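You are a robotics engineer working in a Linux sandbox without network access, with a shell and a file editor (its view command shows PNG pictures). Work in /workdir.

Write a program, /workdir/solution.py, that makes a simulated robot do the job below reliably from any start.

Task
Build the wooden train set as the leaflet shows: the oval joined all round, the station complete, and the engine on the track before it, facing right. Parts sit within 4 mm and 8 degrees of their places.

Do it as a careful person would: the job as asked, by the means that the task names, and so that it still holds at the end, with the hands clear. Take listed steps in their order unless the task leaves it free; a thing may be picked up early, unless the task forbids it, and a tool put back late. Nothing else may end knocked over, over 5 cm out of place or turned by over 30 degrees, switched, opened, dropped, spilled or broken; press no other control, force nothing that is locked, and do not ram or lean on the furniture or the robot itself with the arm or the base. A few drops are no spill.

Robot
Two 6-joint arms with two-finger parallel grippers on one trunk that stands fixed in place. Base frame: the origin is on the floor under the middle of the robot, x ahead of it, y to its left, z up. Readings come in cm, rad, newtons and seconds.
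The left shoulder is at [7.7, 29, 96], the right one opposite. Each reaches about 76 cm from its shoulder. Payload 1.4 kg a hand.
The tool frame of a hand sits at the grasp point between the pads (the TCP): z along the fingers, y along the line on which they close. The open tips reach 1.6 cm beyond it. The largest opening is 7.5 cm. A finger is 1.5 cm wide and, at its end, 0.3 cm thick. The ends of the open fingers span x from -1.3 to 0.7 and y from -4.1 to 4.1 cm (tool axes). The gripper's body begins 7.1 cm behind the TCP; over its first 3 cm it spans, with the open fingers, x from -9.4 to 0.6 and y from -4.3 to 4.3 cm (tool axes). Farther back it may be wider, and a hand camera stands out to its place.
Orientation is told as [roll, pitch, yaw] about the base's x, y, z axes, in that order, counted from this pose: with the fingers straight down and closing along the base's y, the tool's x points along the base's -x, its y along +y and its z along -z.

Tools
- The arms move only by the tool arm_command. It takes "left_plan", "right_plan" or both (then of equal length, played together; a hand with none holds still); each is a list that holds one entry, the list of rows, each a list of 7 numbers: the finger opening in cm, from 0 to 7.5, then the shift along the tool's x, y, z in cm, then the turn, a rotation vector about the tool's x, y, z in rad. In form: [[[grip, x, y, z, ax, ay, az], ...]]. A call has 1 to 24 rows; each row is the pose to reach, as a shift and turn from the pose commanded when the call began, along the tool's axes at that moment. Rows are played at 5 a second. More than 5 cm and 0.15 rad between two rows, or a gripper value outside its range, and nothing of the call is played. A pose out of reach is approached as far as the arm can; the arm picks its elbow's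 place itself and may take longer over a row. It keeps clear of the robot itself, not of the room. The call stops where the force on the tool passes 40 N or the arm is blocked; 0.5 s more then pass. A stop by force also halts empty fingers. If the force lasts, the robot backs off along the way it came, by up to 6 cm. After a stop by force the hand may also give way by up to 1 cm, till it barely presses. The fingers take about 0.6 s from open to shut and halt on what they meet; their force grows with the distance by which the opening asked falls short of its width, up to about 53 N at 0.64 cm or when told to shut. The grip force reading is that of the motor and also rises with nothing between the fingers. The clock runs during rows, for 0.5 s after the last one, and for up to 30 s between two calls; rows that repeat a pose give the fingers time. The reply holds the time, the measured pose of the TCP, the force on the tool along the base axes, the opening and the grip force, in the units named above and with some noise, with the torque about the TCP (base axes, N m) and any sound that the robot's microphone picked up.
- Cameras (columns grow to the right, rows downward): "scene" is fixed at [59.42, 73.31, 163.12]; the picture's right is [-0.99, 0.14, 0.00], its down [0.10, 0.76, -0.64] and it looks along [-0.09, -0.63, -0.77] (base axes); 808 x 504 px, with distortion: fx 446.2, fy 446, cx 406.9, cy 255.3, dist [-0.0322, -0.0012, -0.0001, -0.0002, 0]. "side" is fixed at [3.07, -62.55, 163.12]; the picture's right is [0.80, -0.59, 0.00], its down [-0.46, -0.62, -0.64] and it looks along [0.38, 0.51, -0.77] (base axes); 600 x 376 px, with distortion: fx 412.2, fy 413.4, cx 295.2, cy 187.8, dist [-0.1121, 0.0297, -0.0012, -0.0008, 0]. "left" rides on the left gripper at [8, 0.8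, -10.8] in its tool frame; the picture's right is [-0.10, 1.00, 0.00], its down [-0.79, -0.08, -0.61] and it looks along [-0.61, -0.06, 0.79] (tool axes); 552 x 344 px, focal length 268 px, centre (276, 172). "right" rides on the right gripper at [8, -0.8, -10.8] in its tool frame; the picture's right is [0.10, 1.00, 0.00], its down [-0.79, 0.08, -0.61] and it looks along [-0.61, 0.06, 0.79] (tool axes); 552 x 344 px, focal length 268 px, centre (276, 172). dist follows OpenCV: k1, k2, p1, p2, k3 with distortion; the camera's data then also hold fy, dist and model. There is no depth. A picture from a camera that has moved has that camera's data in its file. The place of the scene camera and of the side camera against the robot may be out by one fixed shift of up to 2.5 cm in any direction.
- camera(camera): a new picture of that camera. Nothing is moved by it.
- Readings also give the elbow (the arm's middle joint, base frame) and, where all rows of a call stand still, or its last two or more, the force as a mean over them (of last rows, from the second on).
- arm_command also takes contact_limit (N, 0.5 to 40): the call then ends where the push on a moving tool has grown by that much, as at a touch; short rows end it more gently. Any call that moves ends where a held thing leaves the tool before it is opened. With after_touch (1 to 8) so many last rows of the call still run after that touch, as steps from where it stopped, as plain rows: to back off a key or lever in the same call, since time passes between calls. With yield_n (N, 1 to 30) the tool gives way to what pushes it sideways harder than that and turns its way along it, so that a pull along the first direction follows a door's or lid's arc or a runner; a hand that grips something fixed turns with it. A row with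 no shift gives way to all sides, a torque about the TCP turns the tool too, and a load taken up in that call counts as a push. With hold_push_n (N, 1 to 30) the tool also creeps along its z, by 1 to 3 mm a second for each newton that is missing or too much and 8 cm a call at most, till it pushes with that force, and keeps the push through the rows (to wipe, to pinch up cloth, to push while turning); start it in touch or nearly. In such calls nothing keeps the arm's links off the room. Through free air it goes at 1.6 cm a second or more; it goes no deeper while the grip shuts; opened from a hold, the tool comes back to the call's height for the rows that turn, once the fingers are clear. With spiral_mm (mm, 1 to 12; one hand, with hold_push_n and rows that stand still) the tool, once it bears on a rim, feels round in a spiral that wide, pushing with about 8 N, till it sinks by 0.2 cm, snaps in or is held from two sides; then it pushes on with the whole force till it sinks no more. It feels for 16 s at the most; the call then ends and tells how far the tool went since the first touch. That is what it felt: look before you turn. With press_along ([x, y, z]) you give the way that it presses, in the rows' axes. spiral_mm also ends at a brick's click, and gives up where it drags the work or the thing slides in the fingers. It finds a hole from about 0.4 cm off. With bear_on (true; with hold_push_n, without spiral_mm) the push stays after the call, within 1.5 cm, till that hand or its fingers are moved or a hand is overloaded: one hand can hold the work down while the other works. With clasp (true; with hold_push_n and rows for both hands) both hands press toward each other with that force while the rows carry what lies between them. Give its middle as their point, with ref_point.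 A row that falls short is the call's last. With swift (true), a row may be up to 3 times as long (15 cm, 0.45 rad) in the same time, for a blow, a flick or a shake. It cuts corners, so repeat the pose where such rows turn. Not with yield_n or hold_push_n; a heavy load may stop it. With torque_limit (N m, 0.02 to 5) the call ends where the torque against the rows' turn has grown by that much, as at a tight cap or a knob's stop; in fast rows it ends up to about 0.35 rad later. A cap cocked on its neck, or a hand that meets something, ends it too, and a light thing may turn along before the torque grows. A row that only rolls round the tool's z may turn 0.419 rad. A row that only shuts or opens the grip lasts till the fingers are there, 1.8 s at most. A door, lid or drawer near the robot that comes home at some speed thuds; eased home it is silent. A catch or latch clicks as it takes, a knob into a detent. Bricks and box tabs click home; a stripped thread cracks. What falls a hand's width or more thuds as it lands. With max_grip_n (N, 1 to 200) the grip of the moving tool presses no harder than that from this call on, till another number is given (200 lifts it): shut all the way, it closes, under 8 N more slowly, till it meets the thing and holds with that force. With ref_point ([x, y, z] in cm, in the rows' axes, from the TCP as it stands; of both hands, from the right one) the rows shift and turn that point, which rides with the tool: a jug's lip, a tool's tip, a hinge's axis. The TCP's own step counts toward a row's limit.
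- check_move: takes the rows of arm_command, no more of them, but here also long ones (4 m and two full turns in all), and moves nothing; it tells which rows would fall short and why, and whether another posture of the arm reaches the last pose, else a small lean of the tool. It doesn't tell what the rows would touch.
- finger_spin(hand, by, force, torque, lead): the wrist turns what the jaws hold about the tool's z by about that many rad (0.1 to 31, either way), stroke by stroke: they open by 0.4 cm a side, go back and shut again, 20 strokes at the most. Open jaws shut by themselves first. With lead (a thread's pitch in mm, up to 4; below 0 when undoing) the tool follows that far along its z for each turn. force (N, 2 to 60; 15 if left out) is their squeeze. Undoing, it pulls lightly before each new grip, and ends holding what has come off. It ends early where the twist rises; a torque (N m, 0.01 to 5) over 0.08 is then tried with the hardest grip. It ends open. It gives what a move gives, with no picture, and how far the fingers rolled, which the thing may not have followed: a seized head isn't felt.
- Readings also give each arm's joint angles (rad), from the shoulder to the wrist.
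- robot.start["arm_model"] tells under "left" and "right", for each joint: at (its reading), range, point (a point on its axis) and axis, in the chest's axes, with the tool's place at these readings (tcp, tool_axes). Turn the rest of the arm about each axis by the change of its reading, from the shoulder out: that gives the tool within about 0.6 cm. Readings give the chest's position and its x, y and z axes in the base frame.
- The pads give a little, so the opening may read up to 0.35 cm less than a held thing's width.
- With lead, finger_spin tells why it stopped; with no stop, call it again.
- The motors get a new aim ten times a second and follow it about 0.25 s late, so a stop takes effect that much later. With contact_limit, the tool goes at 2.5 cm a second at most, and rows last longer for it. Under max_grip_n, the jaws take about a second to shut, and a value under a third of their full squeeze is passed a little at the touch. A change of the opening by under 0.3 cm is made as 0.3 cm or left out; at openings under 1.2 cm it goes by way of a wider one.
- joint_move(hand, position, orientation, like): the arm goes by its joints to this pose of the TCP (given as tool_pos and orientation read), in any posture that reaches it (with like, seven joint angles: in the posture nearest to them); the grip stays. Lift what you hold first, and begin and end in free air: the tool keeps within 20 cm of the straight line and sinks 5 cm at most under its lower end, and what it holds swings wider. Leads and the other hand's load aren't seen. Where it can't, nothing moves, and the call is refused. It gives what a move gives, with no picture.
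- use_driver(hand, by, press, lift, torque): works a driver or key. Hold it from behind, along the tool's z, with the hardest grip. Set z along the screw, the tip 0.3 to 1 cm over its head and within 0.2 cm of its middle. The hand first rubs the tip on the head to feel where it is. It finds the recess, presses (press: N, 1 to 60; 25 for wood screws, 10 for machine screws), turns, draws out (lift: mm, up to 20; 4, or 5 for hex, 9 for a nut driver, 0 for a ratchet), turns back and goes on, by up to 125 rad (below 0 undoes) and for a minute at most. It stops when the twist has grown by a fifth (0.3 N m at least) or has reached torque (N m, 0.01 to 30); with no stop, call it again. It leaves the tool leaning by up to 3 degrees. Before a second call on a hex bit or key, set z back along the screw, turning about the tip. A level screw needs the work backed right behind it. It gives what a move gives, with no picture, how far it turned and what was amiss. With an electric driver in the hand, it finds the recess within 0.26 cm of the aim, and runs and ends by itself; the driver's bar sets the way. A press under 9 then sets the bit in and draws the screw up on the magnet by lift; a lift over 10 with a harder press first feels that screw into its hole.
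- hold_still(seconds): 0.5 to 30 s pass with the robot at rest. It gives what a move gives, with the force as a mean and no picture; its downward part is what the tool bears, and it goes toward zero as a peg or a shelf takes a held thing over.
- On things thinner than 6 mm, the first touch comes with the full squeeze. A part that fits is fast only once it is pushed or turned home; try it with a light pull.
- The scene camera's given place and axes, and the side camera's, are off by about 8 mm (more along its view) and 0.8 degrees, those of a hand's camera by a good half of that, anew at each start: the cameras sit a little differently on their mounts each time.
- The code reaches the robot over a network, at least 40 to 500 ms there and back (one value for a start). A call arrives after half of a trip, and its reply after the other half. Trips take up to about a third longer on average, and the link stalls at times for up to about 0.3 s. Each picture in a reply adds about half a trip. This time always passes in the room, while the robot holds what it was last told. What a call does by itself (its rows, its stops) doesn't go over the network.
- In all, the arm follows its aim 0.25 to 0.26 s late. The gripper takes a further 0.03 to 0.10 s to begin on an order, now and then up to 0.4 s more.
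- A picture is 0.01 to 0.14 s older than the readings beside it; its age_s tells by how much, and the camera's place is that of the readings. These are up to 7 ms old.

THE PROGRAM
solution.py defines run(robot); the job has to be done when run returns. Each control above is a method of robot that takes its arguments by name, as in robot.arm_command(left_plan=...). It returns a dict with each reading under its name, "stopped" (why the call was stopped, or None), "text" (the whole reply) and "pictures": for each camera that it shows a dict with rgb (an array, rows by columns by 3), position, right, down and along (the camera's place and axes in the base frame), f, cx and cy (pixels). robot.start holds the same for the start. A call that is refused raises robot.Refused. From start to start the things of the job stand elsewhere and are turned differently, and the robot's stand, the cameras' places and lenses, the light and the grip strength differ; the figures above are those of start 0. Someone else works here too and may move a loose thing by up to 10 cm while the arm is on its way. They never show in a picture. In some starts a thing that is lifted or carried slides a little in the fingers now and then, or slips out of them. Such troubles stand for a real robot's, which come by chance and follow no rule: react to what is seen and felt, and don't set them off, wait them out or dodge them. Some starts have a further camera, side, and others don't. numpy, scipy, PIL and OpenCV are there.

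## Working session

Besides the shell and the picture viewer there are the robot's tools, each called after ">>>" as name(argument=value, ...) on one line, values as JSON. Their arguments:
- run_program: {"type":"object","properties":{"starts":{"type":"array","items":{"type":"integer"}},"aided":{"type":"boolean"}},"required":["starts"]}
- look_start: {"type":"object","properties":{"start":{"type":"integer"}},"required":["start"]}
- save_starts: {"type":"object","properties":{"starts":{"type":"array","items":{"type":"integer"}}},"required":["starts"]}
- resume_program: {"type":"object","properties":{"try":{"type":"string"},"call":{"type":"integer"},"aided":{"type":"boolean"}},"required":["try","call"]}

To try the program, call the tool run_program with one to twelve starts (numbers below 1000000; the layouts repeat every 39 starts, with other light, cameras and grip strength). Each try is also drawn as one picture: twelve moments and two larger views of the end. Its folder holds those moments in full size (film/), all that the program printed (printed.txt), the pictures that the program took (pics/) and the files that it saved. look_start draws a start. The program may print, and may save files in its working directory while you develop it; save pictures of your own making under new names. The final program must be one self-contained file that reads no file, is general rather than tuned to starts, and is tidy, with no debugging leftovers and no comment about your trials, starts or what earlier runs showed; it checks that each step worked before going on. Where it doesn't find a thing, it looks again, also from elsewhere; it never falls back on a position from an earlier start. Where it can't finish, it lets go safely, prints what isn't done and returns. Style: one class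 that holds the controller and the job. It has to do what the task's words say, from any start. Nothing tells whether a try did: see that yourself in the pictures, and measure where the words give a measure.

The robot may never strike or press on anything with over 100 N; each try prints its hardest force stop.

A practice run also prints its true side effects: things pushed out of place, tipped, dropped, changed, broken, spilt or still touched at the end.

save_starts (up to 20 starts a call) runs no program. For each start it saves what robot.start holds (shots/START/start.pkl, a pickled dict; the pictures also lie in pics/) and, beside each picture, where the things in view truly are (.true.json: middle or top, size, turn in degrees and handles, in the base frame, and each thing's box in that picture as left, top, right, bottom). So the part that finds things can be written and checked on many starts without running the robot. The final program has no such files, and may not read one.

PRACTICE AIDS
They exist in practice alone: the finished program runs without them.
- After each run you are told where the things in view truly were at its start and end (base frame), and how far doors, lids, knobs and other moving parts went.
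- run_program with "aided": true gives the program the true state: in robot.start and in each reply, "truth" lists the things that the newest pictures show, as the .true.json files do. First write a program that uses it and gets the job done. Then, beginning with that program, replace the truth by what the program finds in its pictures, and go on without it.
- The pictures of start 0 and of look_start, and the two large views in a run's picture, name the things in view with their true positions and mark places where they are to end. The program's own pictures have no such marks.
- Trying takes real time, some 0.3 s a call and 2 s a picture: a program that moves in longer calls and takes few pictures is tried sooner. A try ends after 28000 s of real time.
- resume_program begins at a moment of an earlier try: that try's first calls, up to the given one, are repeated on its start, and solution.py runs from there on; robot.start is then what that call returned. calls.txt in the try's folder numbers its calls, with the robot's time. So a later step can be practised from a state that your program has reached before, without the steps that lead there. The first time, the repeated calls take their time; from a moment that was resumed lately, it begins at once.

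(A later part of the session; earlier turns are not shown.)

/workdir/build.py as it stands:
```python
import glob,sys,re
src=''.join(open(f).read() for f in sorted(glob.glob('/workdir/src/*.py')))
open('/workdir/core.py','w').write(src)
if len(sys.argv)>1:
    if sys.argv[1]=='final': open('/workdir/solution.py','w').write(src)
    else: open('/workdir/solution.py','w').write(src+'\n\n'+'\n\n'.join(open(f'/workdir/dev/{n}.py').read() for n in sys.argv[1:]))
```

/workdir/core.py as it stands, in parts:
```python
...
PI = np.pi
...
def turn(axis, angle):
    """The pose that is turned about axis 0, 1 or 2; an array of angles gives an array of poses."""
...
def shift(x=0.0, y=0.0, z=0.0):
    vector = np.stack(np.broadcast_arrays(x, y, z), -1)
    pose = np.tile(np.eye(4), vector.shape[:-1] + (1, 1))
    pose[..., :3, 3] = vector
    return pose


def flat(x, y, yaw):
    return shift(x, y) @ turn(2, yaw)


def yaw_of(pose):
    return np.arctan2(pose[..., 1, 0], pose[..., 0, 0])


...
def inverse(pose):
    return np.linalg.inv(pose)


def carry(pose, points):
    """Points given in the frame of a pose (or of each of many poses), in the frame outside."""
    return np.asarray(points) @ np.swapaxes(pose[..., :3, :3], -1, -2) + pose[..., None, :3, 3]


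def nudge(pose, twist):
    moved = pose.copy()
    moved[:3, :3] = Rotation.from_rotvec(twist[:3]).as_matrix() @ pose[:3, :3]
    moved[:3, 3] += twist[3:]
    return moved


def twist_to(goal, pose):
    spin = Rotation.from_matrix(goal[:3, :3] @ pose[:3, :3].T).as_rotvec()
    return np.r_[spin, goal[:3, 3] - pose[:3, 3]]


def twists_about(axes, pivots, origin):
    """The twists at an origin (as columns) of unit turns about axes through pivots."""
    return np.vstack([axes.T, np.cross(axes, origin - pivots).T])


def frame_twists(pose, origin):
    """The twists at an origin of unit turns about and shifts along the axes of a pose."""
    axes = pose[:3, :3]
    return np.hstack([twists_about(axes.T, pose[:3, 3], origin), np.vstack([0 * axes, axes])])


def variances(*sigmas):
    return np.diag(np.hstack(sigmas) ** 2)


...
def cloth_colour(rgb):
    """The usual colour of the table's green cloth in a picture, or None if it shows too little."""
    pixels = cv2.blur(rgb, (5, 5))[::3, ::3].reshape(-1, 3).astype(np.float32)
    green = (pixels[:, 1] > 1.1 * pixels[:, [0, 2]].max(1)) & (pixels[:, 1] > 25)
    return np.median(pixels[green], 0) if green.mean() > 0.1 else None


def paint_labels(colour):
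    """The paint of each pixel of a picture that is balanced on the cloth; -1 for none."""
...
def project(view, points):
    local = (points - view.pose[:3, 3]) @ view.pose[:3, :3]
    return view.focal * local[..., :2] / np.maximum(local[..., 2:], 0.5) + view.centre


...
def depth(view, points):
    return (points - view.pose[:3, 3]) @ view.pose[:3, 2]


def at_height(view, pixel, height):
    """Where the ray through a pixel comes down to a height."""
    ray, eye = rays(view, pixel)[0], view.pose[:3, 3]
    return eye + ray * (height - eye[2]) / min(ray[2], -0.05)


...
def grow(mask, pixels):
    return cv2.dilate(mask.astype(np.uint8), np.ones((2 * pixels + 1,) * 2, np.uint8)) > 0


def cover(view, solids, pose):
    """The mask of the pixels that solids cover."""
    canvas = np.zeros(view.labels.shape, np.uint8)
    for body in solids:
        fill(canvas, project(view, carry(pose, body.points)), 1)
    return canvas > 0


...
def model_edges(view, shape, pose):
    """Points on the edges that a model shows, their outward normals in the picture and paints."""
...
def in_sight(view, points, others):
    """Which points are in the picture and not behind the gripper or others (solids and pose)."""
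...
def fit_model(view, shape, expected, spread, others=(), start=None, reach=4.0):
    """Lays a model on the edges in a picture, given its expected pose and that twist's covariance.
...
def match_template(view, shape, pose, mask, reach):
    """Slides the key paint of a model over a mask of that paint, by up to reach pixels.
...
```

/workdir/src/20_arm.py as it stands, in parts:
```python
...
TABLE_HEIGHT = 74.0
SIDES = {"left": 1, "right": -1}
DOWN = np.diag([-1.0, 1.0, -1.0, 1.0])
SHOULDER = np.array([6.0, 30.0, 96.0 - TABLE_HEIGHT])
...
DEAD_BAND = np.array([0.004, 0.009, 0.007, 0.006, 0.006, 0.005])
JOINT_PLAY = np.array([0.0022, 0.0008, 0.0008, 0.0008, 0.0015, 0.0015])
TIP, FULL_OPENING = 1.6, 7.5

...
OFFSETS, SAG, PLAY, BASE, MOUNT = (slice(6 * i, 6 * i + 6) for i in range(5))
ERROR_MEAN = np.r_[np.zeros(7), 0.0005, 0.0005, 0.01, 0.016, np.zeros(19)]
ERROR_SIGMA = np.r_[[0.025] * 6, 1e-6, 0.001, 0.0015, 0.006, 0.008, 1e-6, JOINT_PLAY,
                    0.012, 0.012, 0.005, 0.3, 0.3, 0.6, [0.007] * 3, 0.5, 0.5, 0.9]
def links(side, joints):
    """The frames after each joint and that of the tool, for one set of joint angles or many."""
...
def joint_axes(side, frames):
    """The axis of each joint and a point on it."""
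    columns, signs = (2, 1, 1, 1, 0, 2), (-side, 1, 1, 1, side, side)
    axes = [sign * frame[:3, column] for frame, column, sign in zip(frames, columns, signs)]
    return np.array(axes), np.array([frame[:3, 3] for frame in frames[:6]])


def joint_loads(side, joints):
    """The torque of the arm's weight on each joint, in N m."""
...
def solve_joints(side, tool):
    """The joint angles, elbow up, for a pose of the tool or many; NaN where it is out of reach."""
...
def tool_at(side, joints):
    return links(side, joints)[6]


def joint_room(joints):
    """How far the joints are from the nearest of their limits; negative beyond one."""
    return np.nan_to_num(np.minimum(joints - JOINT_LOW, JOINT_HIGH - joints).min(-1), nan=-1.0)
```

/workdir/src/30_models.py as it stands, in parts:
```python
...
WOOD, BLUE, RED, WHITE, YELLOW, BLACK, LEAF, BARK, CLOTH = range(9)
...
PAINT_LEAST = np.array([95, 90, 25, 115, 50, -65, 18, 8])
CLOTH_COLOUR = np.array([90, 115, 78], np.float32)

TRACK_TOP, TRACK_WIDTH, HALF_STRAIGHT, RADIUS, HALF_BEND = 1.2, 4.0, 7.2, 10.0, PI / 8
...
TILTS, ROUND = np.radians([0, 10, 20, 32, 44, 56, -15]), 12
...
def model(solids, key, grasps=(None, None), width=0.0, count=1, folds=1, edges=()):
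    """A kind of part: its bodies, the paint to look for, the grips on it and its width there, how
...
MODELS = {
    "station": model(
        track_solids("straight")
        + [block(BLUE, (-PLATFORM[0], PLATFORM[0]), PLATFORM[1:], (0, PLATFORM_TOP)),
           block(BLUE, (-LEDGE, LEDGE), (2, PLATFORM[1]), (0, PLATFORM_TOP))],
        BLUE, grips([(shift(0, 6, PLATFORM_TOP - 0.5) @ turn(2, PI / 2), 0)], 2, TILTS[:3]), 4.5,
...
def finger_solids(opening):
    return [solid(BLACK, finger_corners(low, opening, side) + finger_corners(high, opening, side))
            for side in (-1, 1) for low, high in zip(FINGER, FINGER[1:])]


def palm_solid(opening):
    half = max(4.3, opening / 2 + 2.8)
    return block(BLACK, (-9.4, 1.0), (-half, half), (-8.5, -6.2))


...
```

View /workdir/v/a.png

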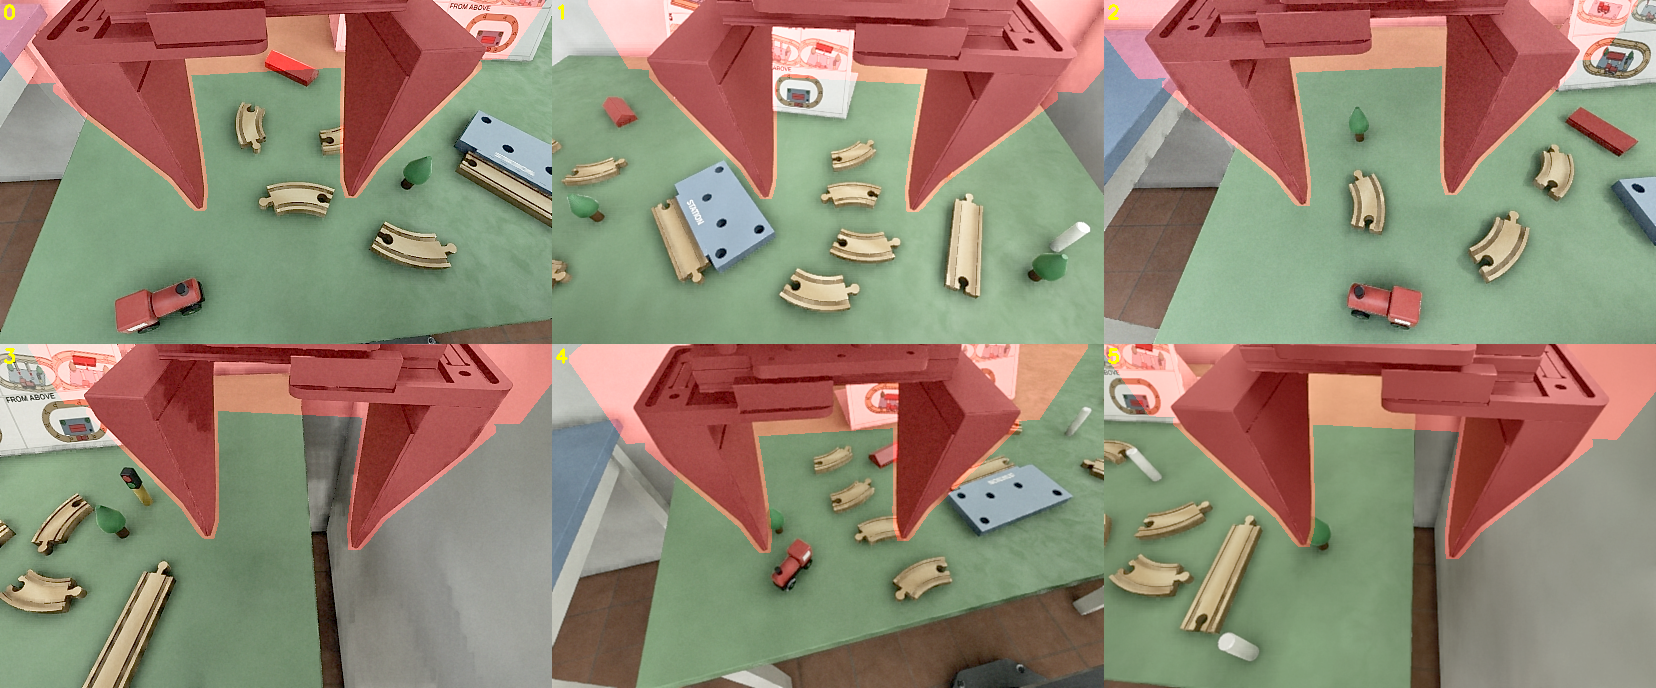

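```bash
cd /workdir && cat >> src/40_vision.py <<'E'

def blobs(mask, ground, unknown):
    """The connected patches of a mask that have cloth round a good part of their border."""
    count, index, boxes, centres = cv2.connectedComponentsWithStats(mask.astype(np.uint8))
    for label in range(1, count):
        left, top, width, height, area = boxes[label]
        if area >= 25:
            window = np.s_[max(top - 6, 0):top + height + 6, max(left - 6, 0):left + width + 6]
            patch = index[window] == label
            border = grow(patch, 5) & ~grow(patch, 2) & ~unknown[window]
            if ground[window][border].sum() > 0.3 * border.sum():
                yield Record(centre=centres[label], area=area, size=max(width, height))


def overlap_in_picture(a, b):
    return (a.min(0) < b.max(0)).all() and (b.min(0) < a.max(0)).all()

E
cat > src/50_class.py <<'E'

# ---------------------------------------------------------------------------------------- the job

PART_SLOTS = 26
STATES = 60 + 6 * PART_SLOTS
# Where each hand looks from, the first place also being where it waits: x, y, z, yaw and tilt.
LOOKOUTS = ((25, 41, 21, 0, 0), (29, 42, 17, 0.9, 0.1), (42, 34, 16, 0.2, 0.35),
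            (40, 17, 16, -0.5, 0.25), (26, 15, 19, -1.2, -0.1), (24, 25, 19, 1.1, 0))


class TrainBuilder:
    """The controller of both arms, its knowledge of the table, and the steps of the leaflet."""

    def __init__(self, robot):
        self.robot = robot
        self.parts = {}
        self.looks = 0
        self.covariance = np.zeros((STATES, STATES))
        self.arms = []
        for index, (name, side) in enumerate(SIDES.items()):
            rows = np.arange(30 * index, 30 * index + 30)
            self.covariance[rows, rows] = ERROR_SIGMA ** 2
            self.arms.append(Record(name=name, side=side, rows=rows, errors=ERROR_MEAN.copy(),
                                    joints=np.zeros(6), aim=None, opening=FULL_OPENING, width=0.0,
                                    held=None, mount=None, cloth=CLOTH_COLOUR))

    # ------------------------------------------------------------------------------- the filter

    @staticmethod
    def joint_errors(arm, joints):
        sag = arm.errors[SAG] * joint_loads(arm.side, joints)
        return arm.errors[OFFSETS] + sag + arm.errors[PLAY]

    @staticmethod
    def base(arm):
        shoulder = shift(*SHOULDER * [1, arm.side, 1])
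        return nudge(shoulder, arm.errors[BASE]) @ inverse(shoulder)

    def tool(self, arm):
        """Where the tool of an arm truly is."""
        return self.base(arm) @ tool_at(arm.side, arm.joints + self.joint_errors(arm, arm.joints))

    def camera(self, arm):
        return self.tool(arm) @ arm.mount @ nudge(np.eye(4), arm.errors[MOUNT])

    def joints_for(self, arm, tool):
        """The joint readings at which the tool is truly at a pose, or at each of many."""
        joints = solve_joints(arm.side, inverse(self.base(arm)) @ tool)
        return joints - self.joint_errors(arm, joints if joints.ndim == 1 else arm.joints)

    def tool_twists(self, arm, origin):
        """How each state of the filter moves a point that rides on the tool."""
        frames = links(arm.side, arm.joints + self.joint_errors(arm, arm.joints))
        joints = twists_about(*joint_axes(arm.side, frames), origin)
        shoulder = shift(*SHOULDER * [1, arm.side, 1])
        twists = np.zeros((6, STATES))
        twists[:, arm.rows[:MOUNT.start]] = np.hstack(
            [joints, joints * joint_loads(arm.side, arm.joints), joints,
             frame_twists(shoulder, origin)])
        return twists

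    def mount_twists(self, arm, origin):
        twists = np.zeros((6, STATES))
        twists[:, arm.rows[MOUNT]] = frame_twists(self.camera(arm), origin)
        return twists

    def sight_twists(self, arm, part):
        """How each state of the filter moves a part against the camera of an arm."""
        origin = part.pose[:3, 3]
        return np.eye(STATES)[part.rows] - self.tool_twists(arm, origin) - self.mount_twists(arm, origin)

    def spread(self, twists):
        return twists @ self.covariance @ twists.T

    def measure(self, twists, noise, information, pull):
        """Takes in a measurement of some twists, given as information and pull."""
        common = self.covariance @ twists.T
        gain = common @ np.linalg.inv(np.eye(len(pull)) + information @ (twists @ common + noise))
        self.covariance -= gain @ information @ common.T
        self.covariance = (self.covariance + self.covariance.T) / 2
        change = gain @ pull
        for arm in self.arms:
            arm.errors += change[arm.rows]
        for part in self.parts.values():
            part.pose = nudge(part.pose, change[part.rows])

    def remap(self, rows, twists):
        """Replaces some states by a linear function of all."""
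        self.covariance[rows] = twists @ self.covariance
        self.covariance[:, rows] = self.covariance @ twists.T

    def loosen(self, part, tilt=0.0, yaw=0.0, slide=0.0, rise=0.0):
        self.covariance[part.rows, part.rows] += np.square([tilt, tilt, yaw, slide, slide, rise])

    def sense(self, arm, reply):
        """Takes in an arm's readings; what the hand holds goes with it."""
        joints = np.delete(reply[arm.name + "_joint angles"], 2)
        arm.width = reply[arm.name + "_width"]
        part, before = arm.held, self.tool(arm)
        if part:
            own = np.eye(STATES)[part.rows]
            self.remap(part.rows, own - self.tool_twists(arm, part.pose[:3, 3]))
        play, kept = arm.rows[PLAY], np.where(abs(joints - arm.joints) < 0.0005, 0.8, 0.0)
        self.remap(play, kept[:, None] * np.eye(STATES)[play])
        self.covariance[play, play] += (1 - kept ** 2) * JOINT_PLAY ** 2
        drift = arm.rows[OFFSETS]
        self.covariance[drift, drift] += OFFSET_DRIFT ** 2 * abs(joints - arm.joints).max()
        arm.errors[PLAY] *= kept
        arm.joints = joints
        if part:
            motion = self.tool(arm) @ inverse(before)
            part.pose = motion @ part.pose
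            self.remap(part.rows, block_diag(motion[:3, :3], motion[:3, :3]) @ own
                       + self.tool_twists(arm, part.pose[:3, 3]))
            self.loosen(part, 0.003, 0.002, 0.01, 0.01)

    def add_part(self, kind, pose):
        free = [slot for slot in range(PART_SLOTS) if slot not in self.parts]
        slot = free[0] if free else min(self.parts, key=lambda key: self.parts[key].sightings)
        shape = MODELS[kind]
        part = Record(kind=kind, shape=shape, pose=pose, slot=slot, seen=-1, sightings=0,
                      rows=np.arange(60 + 6 * slot, 66 + 6 * slot), resting=False,
                      lamps=np.zeros(4))
        self.parts[slot] = part
        self.remap(part.rows, np.zeros((6, STATES)))
        return part

    def forget(self, part):
        if self.known(part):
            del self.parts[part.slot]

    def known(self, part):
        return self.parts.get(part.slot) is part

    def rest(self, part):
        """Takes a part to stand on the table, if that agrees with what is known of it."""
        upright = flat(*part.pose[:2, 3], yaw_of(part.pose))
        gap = twist_to(upright, part.pose)[[0, 1, 5]]
        twists = np.eye(STATES)[part.rows[[0, 1, 5]]]
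        doubt = self.spread(twists) + variances(0.01, 0.01, 0.08)
        if gap @ np.linalg.solve(doubt, gap) < 14:
            information = np.linalg.inv(variances(0.002, 0.002, 0.01))
            self.measure(twists, 0, information, information @ gap)
            part.resting = True

    # ----------------------------------------------------------------------------------- seeing

    def view_of(self, arm, picture):
        """A hand camera's picture, balanced on the cloth and with the hand itself masked."""
        cloth = cloth_colour(picture["rgb"])
        arm.cloth = arm.cloth if cloth is None else cloth
        colour = cv2.GaussianBlur(picture["rgb"].astype(np.float32), (0, 0), 0.6)
        colour *= CLOTH_COLOUR / arm.cloth
        view = Record(pose=self.camera(arm), focal=picture["f"], colour=colour,
                      centre=np.array([picture["cx"], picture["cy"]]) - 0.5,
                      labels=paint_labels(colour))
        hand = finger_solids(arm.width) + [palm_solid(arm.width)]
        view.hidden = grow(cover(view, hand, self.tool(arm)), 3)
        return view

    def find_mount(self, arm):
        """Finds where a hand's camera sits by the open fingers in its first picture."""
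        start, picture = self.robot.start, self.robot.start["pictures"][arm.name]
        self.sense(arm, start)
        tool, camera = shift(*start[arm.name + "_tool_pos"]) @ DOWN, shift(*picture["position"])
        tool[:3, :3] = Rotation.from_euler("xyz", start[arm.name + "_orientation"]).apply(
            DOWN[:3, :3]).T
        camera[:3, :3] = Rotation.from_matrix(
            np.c_[picture["right"], picture["down"], picture["along"]]).as_matrix()
        arm.mount = inverse(tool) @ camera
        view, tool = self.view_of(arm, picture), self.tool(arm)
        view.hidden[:] = np.arange(len(view.hidden))[:, None] > 1.25 * view.centre[1]
        fingers, twists = model(finger_solids(arm.width), BLACK), -self.mount_twists(arm, tool[:3, 3])
        fit = fit_model(view, fingers, tool, self.spread(twists), reach=30)
        fit = fit_model(view, fingers, tool, self.spread(twists), start=fit.pose, reach=6)
        if fit.quality > 0.5:
            self.measure(twists, variances([0.004] * 3, [0.04] * 3), fit.information, fit.pull)

    def look(self, arm):
        """Takes a picture with a hand's camera and brings all knowledge up to date with it."""
        view = self.view_of(arm, self.robot.camera(camera=arm.name)["pictures"][arm.name])
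        self.looks += 1
        eye = view.pose[:3, 3]
        for part in sorted(self.parts.values(), key=lambda part: (
                part.shape.edges is None, np.linalg.norm(part.pose[:3, 3] - eye))):
            self.track(arm, view, part)
        self.detect(arm, view)
        return view

    def screens(self, view, shape, pose, part=None):
        """The other parts that may hide some of a shape in a picture."""
        pixels = project(view, carry(pose, shape.points))
        return [(other.shape.solids, other.pose) for other in self.parts.values()
                if other is not part and depth(view, other.pose[:3, 3]) > 3
                and overlap_in_picture(pixels, project(view, carry(other.pose, other.shape.points)))]

    def track(self, arm, view, part):
        """Fits a known part in a picture; it is forgotten if it is plainly gone."""
        view.pose = self.camera(arm)
        shape, centre = part.shape, carry(part.pose, [part.shape.centre])[0]
        distance, ray = depth(view, centre), centre - view.pose[:3, 3]
        if distance < 4 or np.linalg.norm(ray) > SIGHT or abs(
                (project(view, centre) - view.centre) / view.centre).max() > 1.6:
            return
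        others = self.screens(view, shape, part.pose, part)
        sight = in_sight(view, model_edges(view, shape, part.pose)[0], others).mean()
        if sight < (0.15 if shape.edges is not None and distance < 25 else 0.45):
            return
        twists, scale = self.sight_twists(arm, part), view.focal / distance
        blur = (1 if shape.edges is not None else 2) / scale
        noise = block_diag(0.1 * blur ** 2 * np.eye(3) / 20,
                           0.08 * blur ** 2 * np.eye(3) + 0.003 ** 2 * np.outer(ray, ray))
        least = 0.7 if shape.edges is not None else 0.6
        overlap = 1.0
        for slack in (np.zeros(4), (0.06, 0.1, 0.6, 0.4)):
            if slack[0] and sight < 0.35:
                return
            spread = self.spread(twists) + noise + np.diag(np.square(slack)[[0, 0, 1, 2, 2, 3]])
            across = view.pose[:3, :2]
            reach = 2.5 * scale * np.sqrt(np.trace(across.T @ spread[3:, 3:] @ across) / 2)
            start = part.pose
            if reach > 5 and sight > 0.35:
                overlap, start = match_template(view, shape, part.pose, view.labels == shape.key,
                                                min(int(reach), 60))
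            fit = fit_model(view, shape, part.pose, spread, others, start, np.clip(reach, 3, 6))
            if fit and fit.quality > least and fit.matches > 20 and fit.surprise < 30:
                if slack[0]:
                    self.loosen(part, *slack)
                    part.resting = False
                self.measure(twists, noise, fit.information, fit.pull)
                part.seen, part.quality = self.looks, fit.quality
                part.sightings += 1
                if not part.resting and not any(arm.held is part for arm in self.arms):
                    self.rest(part)
                return
        if sight > 0.6 and overlap < 0.35 and not any(arm.held is part for arm in self.arms):
            self.forget(part)

    def detect(self, arm, view):
        """Adds the parts that a picture shows on the cloth and that are not yet known."""
        view.pose = self.camera(arm)
        unknown = view.hidden.copy()
        for part in self.parts.values():
            if part.seen == self.looks or any(arm.held is part for arm in self.arms):
                unknown |= grow(cover(view, part.shape.solids, part.pose), 2)
        for key in (BLUE, WOOD, RED, YELLOW, LEAF, WHITE):
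            mask = ((view.labels == key) & ~unknown).astype(np.uint8)
            mask = cv2.morphologyEx(mask, cv2.MORPH_OPEN, np.ones((2, 2), np.uint8), anchor=(0, 0))
            if key == WHITE:
                mask = cv2.morphologyEx(mask, cv2.MORPH_TOPHAT, np.ones((27, 27), np.uint8))
            for blob in blobs(mask, view.labels == CLOTH, unknown):
                part = self.identify(arm, view, (view.labels == key) & ~unknown, key, blob)
                if part:
                    view.pose = self.camera(arm)
                    unknown |= grow(cover(view, part.shape.solids, part.pose), 2)

    def identify(self, arm, view, mask, key, blob):
        """Tries each kind of part of a paint, turned all ways, on a patch of that paint."""
        guesses = []
        for kind, shape in MODELS.items():
            place = at_height(view, blob.centre, shape.centre[2])
            if shape.key != key or np.linalg.norm(place - view.pose[:3, 3]) > SIGHT:
                continue
            size = np.ptp(shape.points, axis=0).max() * view.focal / depth(view, place)
            if not 0.3 * size < blob.size < 2.5 * size or blob.area < 0.04 * size ** 2:
                continue
            for yaw in np.arange(0, 2 * PI / shape.folds if shape.folds < ROUND else 0.1, PI / 10):
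                pose = flat(*place[:2], yaw) @ shift(*-shape.centre[:2])
                guesses.append((*match_template(view, shape, pose, mask, int(0.4 * blob.size) + 4),
                                kind))
        best = Record(merit=0.0)
        for overlap, pose, kind in sorted(guesses, key=lambda guess: -guess[0])[:4]:
            if overlap > 0.45:
                shape, others = MODELS[kind], self.screens(view, MODELS[kind], pose)
                spread = variances(0.05, 0.05, 0.15, 1.0, 1.0, 0.5)
                fit = fit_model(view, shape, pose, spread, others, reach=6)
                fit = fit and fit_model(view, shape, pose, spread, others, fit.pose, reach=3)
                if fit and fit.sight > 0.55 and fit.quality > 0.7 and fit.matches > 25:
                    overlap = match_template(view, shape, fit.pose, mask, 0)[0]
                    if overlap > 0.5 and fit.quality + overlap > best.merit:
                        best = Record(merit=fit.quality + overlap, pose=fit.pose, kind=kind)
        if not best.merit:
            return None
        for other in list(self.parts.values()):
            if (other.shape.key == key and other.seen < self.looks
                    and np.linalg.norm(other.pose[:2, 3] - best.pose[:2, 3]) < 3.5):
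                if any(arm.held is other for arm in self.arms):
                    return None
                self.forget(other)
        part = self.add_part(best.kind, best.pose)
        self.remap(part.rows, self.tool_twists(arm, best.pose[:3, 3]))
        self.loosen(part, 0.05, 0.1, 0.5, 0.5)
        self.track(arm, view, part)
        if part.seen < self.looks:
            self.forget(part)
            return None
        return part

    # ----------------------------------------------------------------------------------- moving

    def play(self, arm, aims, pace=1.0):
        """Commands an arm through some joint angles, in rows as long as they may be."""
        rows = [arm.aim]
        for aim in aims:
            tools = tool_at(arm.side, np.linspace(rows[-1], aim, 11))
            steps = inverse(tools[:-1]) @ tools[1:]
            length = max(np.linalg.norm(steps[:, :3, 3], axis=1).max() / 4.5,
                         Rotation.from_matrix(steps[:, :3, :3]).magnitude().max() / 0.135)
            rows += list(np.linspace(rows[-1], aim, int(10 * length / pace) + 2)[1:])
        for first in range(1, len(rows), 20):
            batch = np.array(rows[first:first + 20])
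            steps = inverse(tool_at(arm.side, arm.aim)) @ tool_at(arm.side, batch)
            plan = np.c_[np.full(len(batch), arm.opening), steps[:, :3, 3],
                         Rotation.from_matrix(steps[:, :3, :3]).as_rotvec()]
            reply = self.robot.arm_command(**{arm.name + "_plan": [plan.tolist()]})
            self.sense(arm, reply)
            arm.aim = batch[-1]
            if reply["stopped"] or abs(arm.aim - arm.joints).max() > 0.15:
                arm.aim = arm.joints
                raise RuntimeError(f"the {arm.name} arm was stopped: {reply['stopped']}")

    def follow(self, arm, path, pace=1.0):
        """Moves an arm through joint readings; the commands lead them by the joints' friction."""
        here, lead, aims = arm.joints, arm.aim - arm.joints, []
        for joints in path:
            way, size = np.sign(joints - here), abs(joints - here)
            keep = (size < 0.0008) | (size < 0.02) & (way * lead > DEAD_BAND)
            lead = np.where(keep, lead, way * DEAD_BAND)
            aims += [here + lead, joints + lead]
            here = joints
        self.play(arm, aims, pace)

    def jump(self, arm, joints):
        """Sends an arm through free air to joint angles, after which its command is known."""
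        tool = tool_at(arm.side, joints)
        self.sense(arm, self.robot.joint_move(
            hand=arm.name, position=(tool[:3, 3] + [0, 0, TABLE_HEIGHT]).tolist(),
            orientation=Rotation.from_matrix((tool @ DOWN)[:3, :3]).as_euler("xyz").tolist(),
            like=np.insert(joints, 2, 0).tolist()))
        arm.aim = joints

    def grip(self, arm, opening):
        arm.opening = opening
        self.play(arm, [arm.aim] * 2)

    @staticmethod
    def lookout(arm, index):
        x, y, z, yaw, tilt = LOOKOUTS[index]
        tool = shift(x, arm.side * y, z) @ turn(2, arm.side * yaw) @ turn(1, -tilt) @ DOWN
        return solve_joints(arm.side, tool)

    def survey(self):
        for arm in self.arms:
            self.find_mount(arm)
            self.jump(arm, self.lookout(arm, 0))
        for arm in self.arms:
            self.grip(arm, 0.0)
            for index in (5, 4, 3, 2, 1, 0):
                self.follow(arm, [self.lookout(arm, index)])
                self.look(arm)
E
python3 - <<'E'
s=open('/workdir/src/20_arm.py').read()
s=s.replace("TIP, FULL_OPENING","OFFSET_DRIFT = 0.0006\nTIP, FULL_OPENING")
open('/workdir/src/20_arm.py','w').write(s)
s=open('/workdir/src/30_models.py').read()
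s=s.replace("CLOTH_COLOUR = np.array([90, 115, 78], np.float32)","CLOTH_COLOUR = np.array([90, 115, 78], np.float32)\nSIGHT = 58.0")
open('/workdir/src/30_models.py','w').write(s)
E
cat > dev/rec.py <<'E'
import pickle, time, sys, zlib
class Rec:
    """records every call"""
    def __init__(s, robot):
        s.r=robot; s.Refused=robot.Refused; s.start=robot.start; s.f=open('calls.pkl','wb'); s.n=0; s.t=0; s.truth=robot.start.get('truth'); s.last=robot.start
        st=dict(robot.start); st['pictures']={k:v for k,v in st['pictures'].items() if k in ('left','right')}
        pickle.dump(('start',{},st),s.f)
    def __getattr__(s,name):
        def call(**kw):
            r=getattr(s.r,name)(**kw); s.n+=1; s.t=r.get('time_s',s.t); s.truth=r.get('truth',s.truth)
            if 'time_s' in r: s.last=r
            pickle.dump((name,kw,r),s.f); s.f.flush(); return r
        return call
E
cat > dev/survey.py <<'E'
def run(robot):
    b=TrainBuilder(Rec(robot))
    b.look=lambda arm: b.robot.camera(camera=arm.name)
    b.survey()
E
python3 build.py rec survey && python3 - <<'E'
from core import *
for sd in (1,-1):
  for i in range(6):
    q=TrainBuilder.lookout(Record(side=sd),i);print(q.round(2),joint_room(q).round(2))
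E
df -h /workdir | tail -1; du -sh runs
```

```text
[-0.44 -0.04  1.99  1.2   1.57 -0.44] 0.28
[-0.52  0.06  2.03  0.96  1.61  0.38] 0.52
[-0.11  0.23  1.88  0.68  1.6   0.09] 0.8
[ 0.37  0.32  1.75  0.82  1.54 -0.13] 0.66
[ 0.75  0.17  1.87  1.2   1.61 -0.45] 0.28
[ 0.05 -0.26  2.25  1.15  1.57  1.15] 0.33
[-0.44 -0.04  1.99  1.2   1.57 -0.44] 0.28
[-0.52  0.06  2.03  0.96  1.61  0.38] 0.52
[-0.11  0.23  1.88  0.68  1.6   0.09] 0.8
[ 0.37  0.32  1.75  0.82  1.54 -0.13] 0.66
[ 0.75  0.17  1.87  1.2   1.61 -0.45] 0.28
[ 0.05 -0.26  2.25  1.15  1.57  1.15] 0.33
/dev/vda        252G  2.0G   80G   3% /
329M	runs
```

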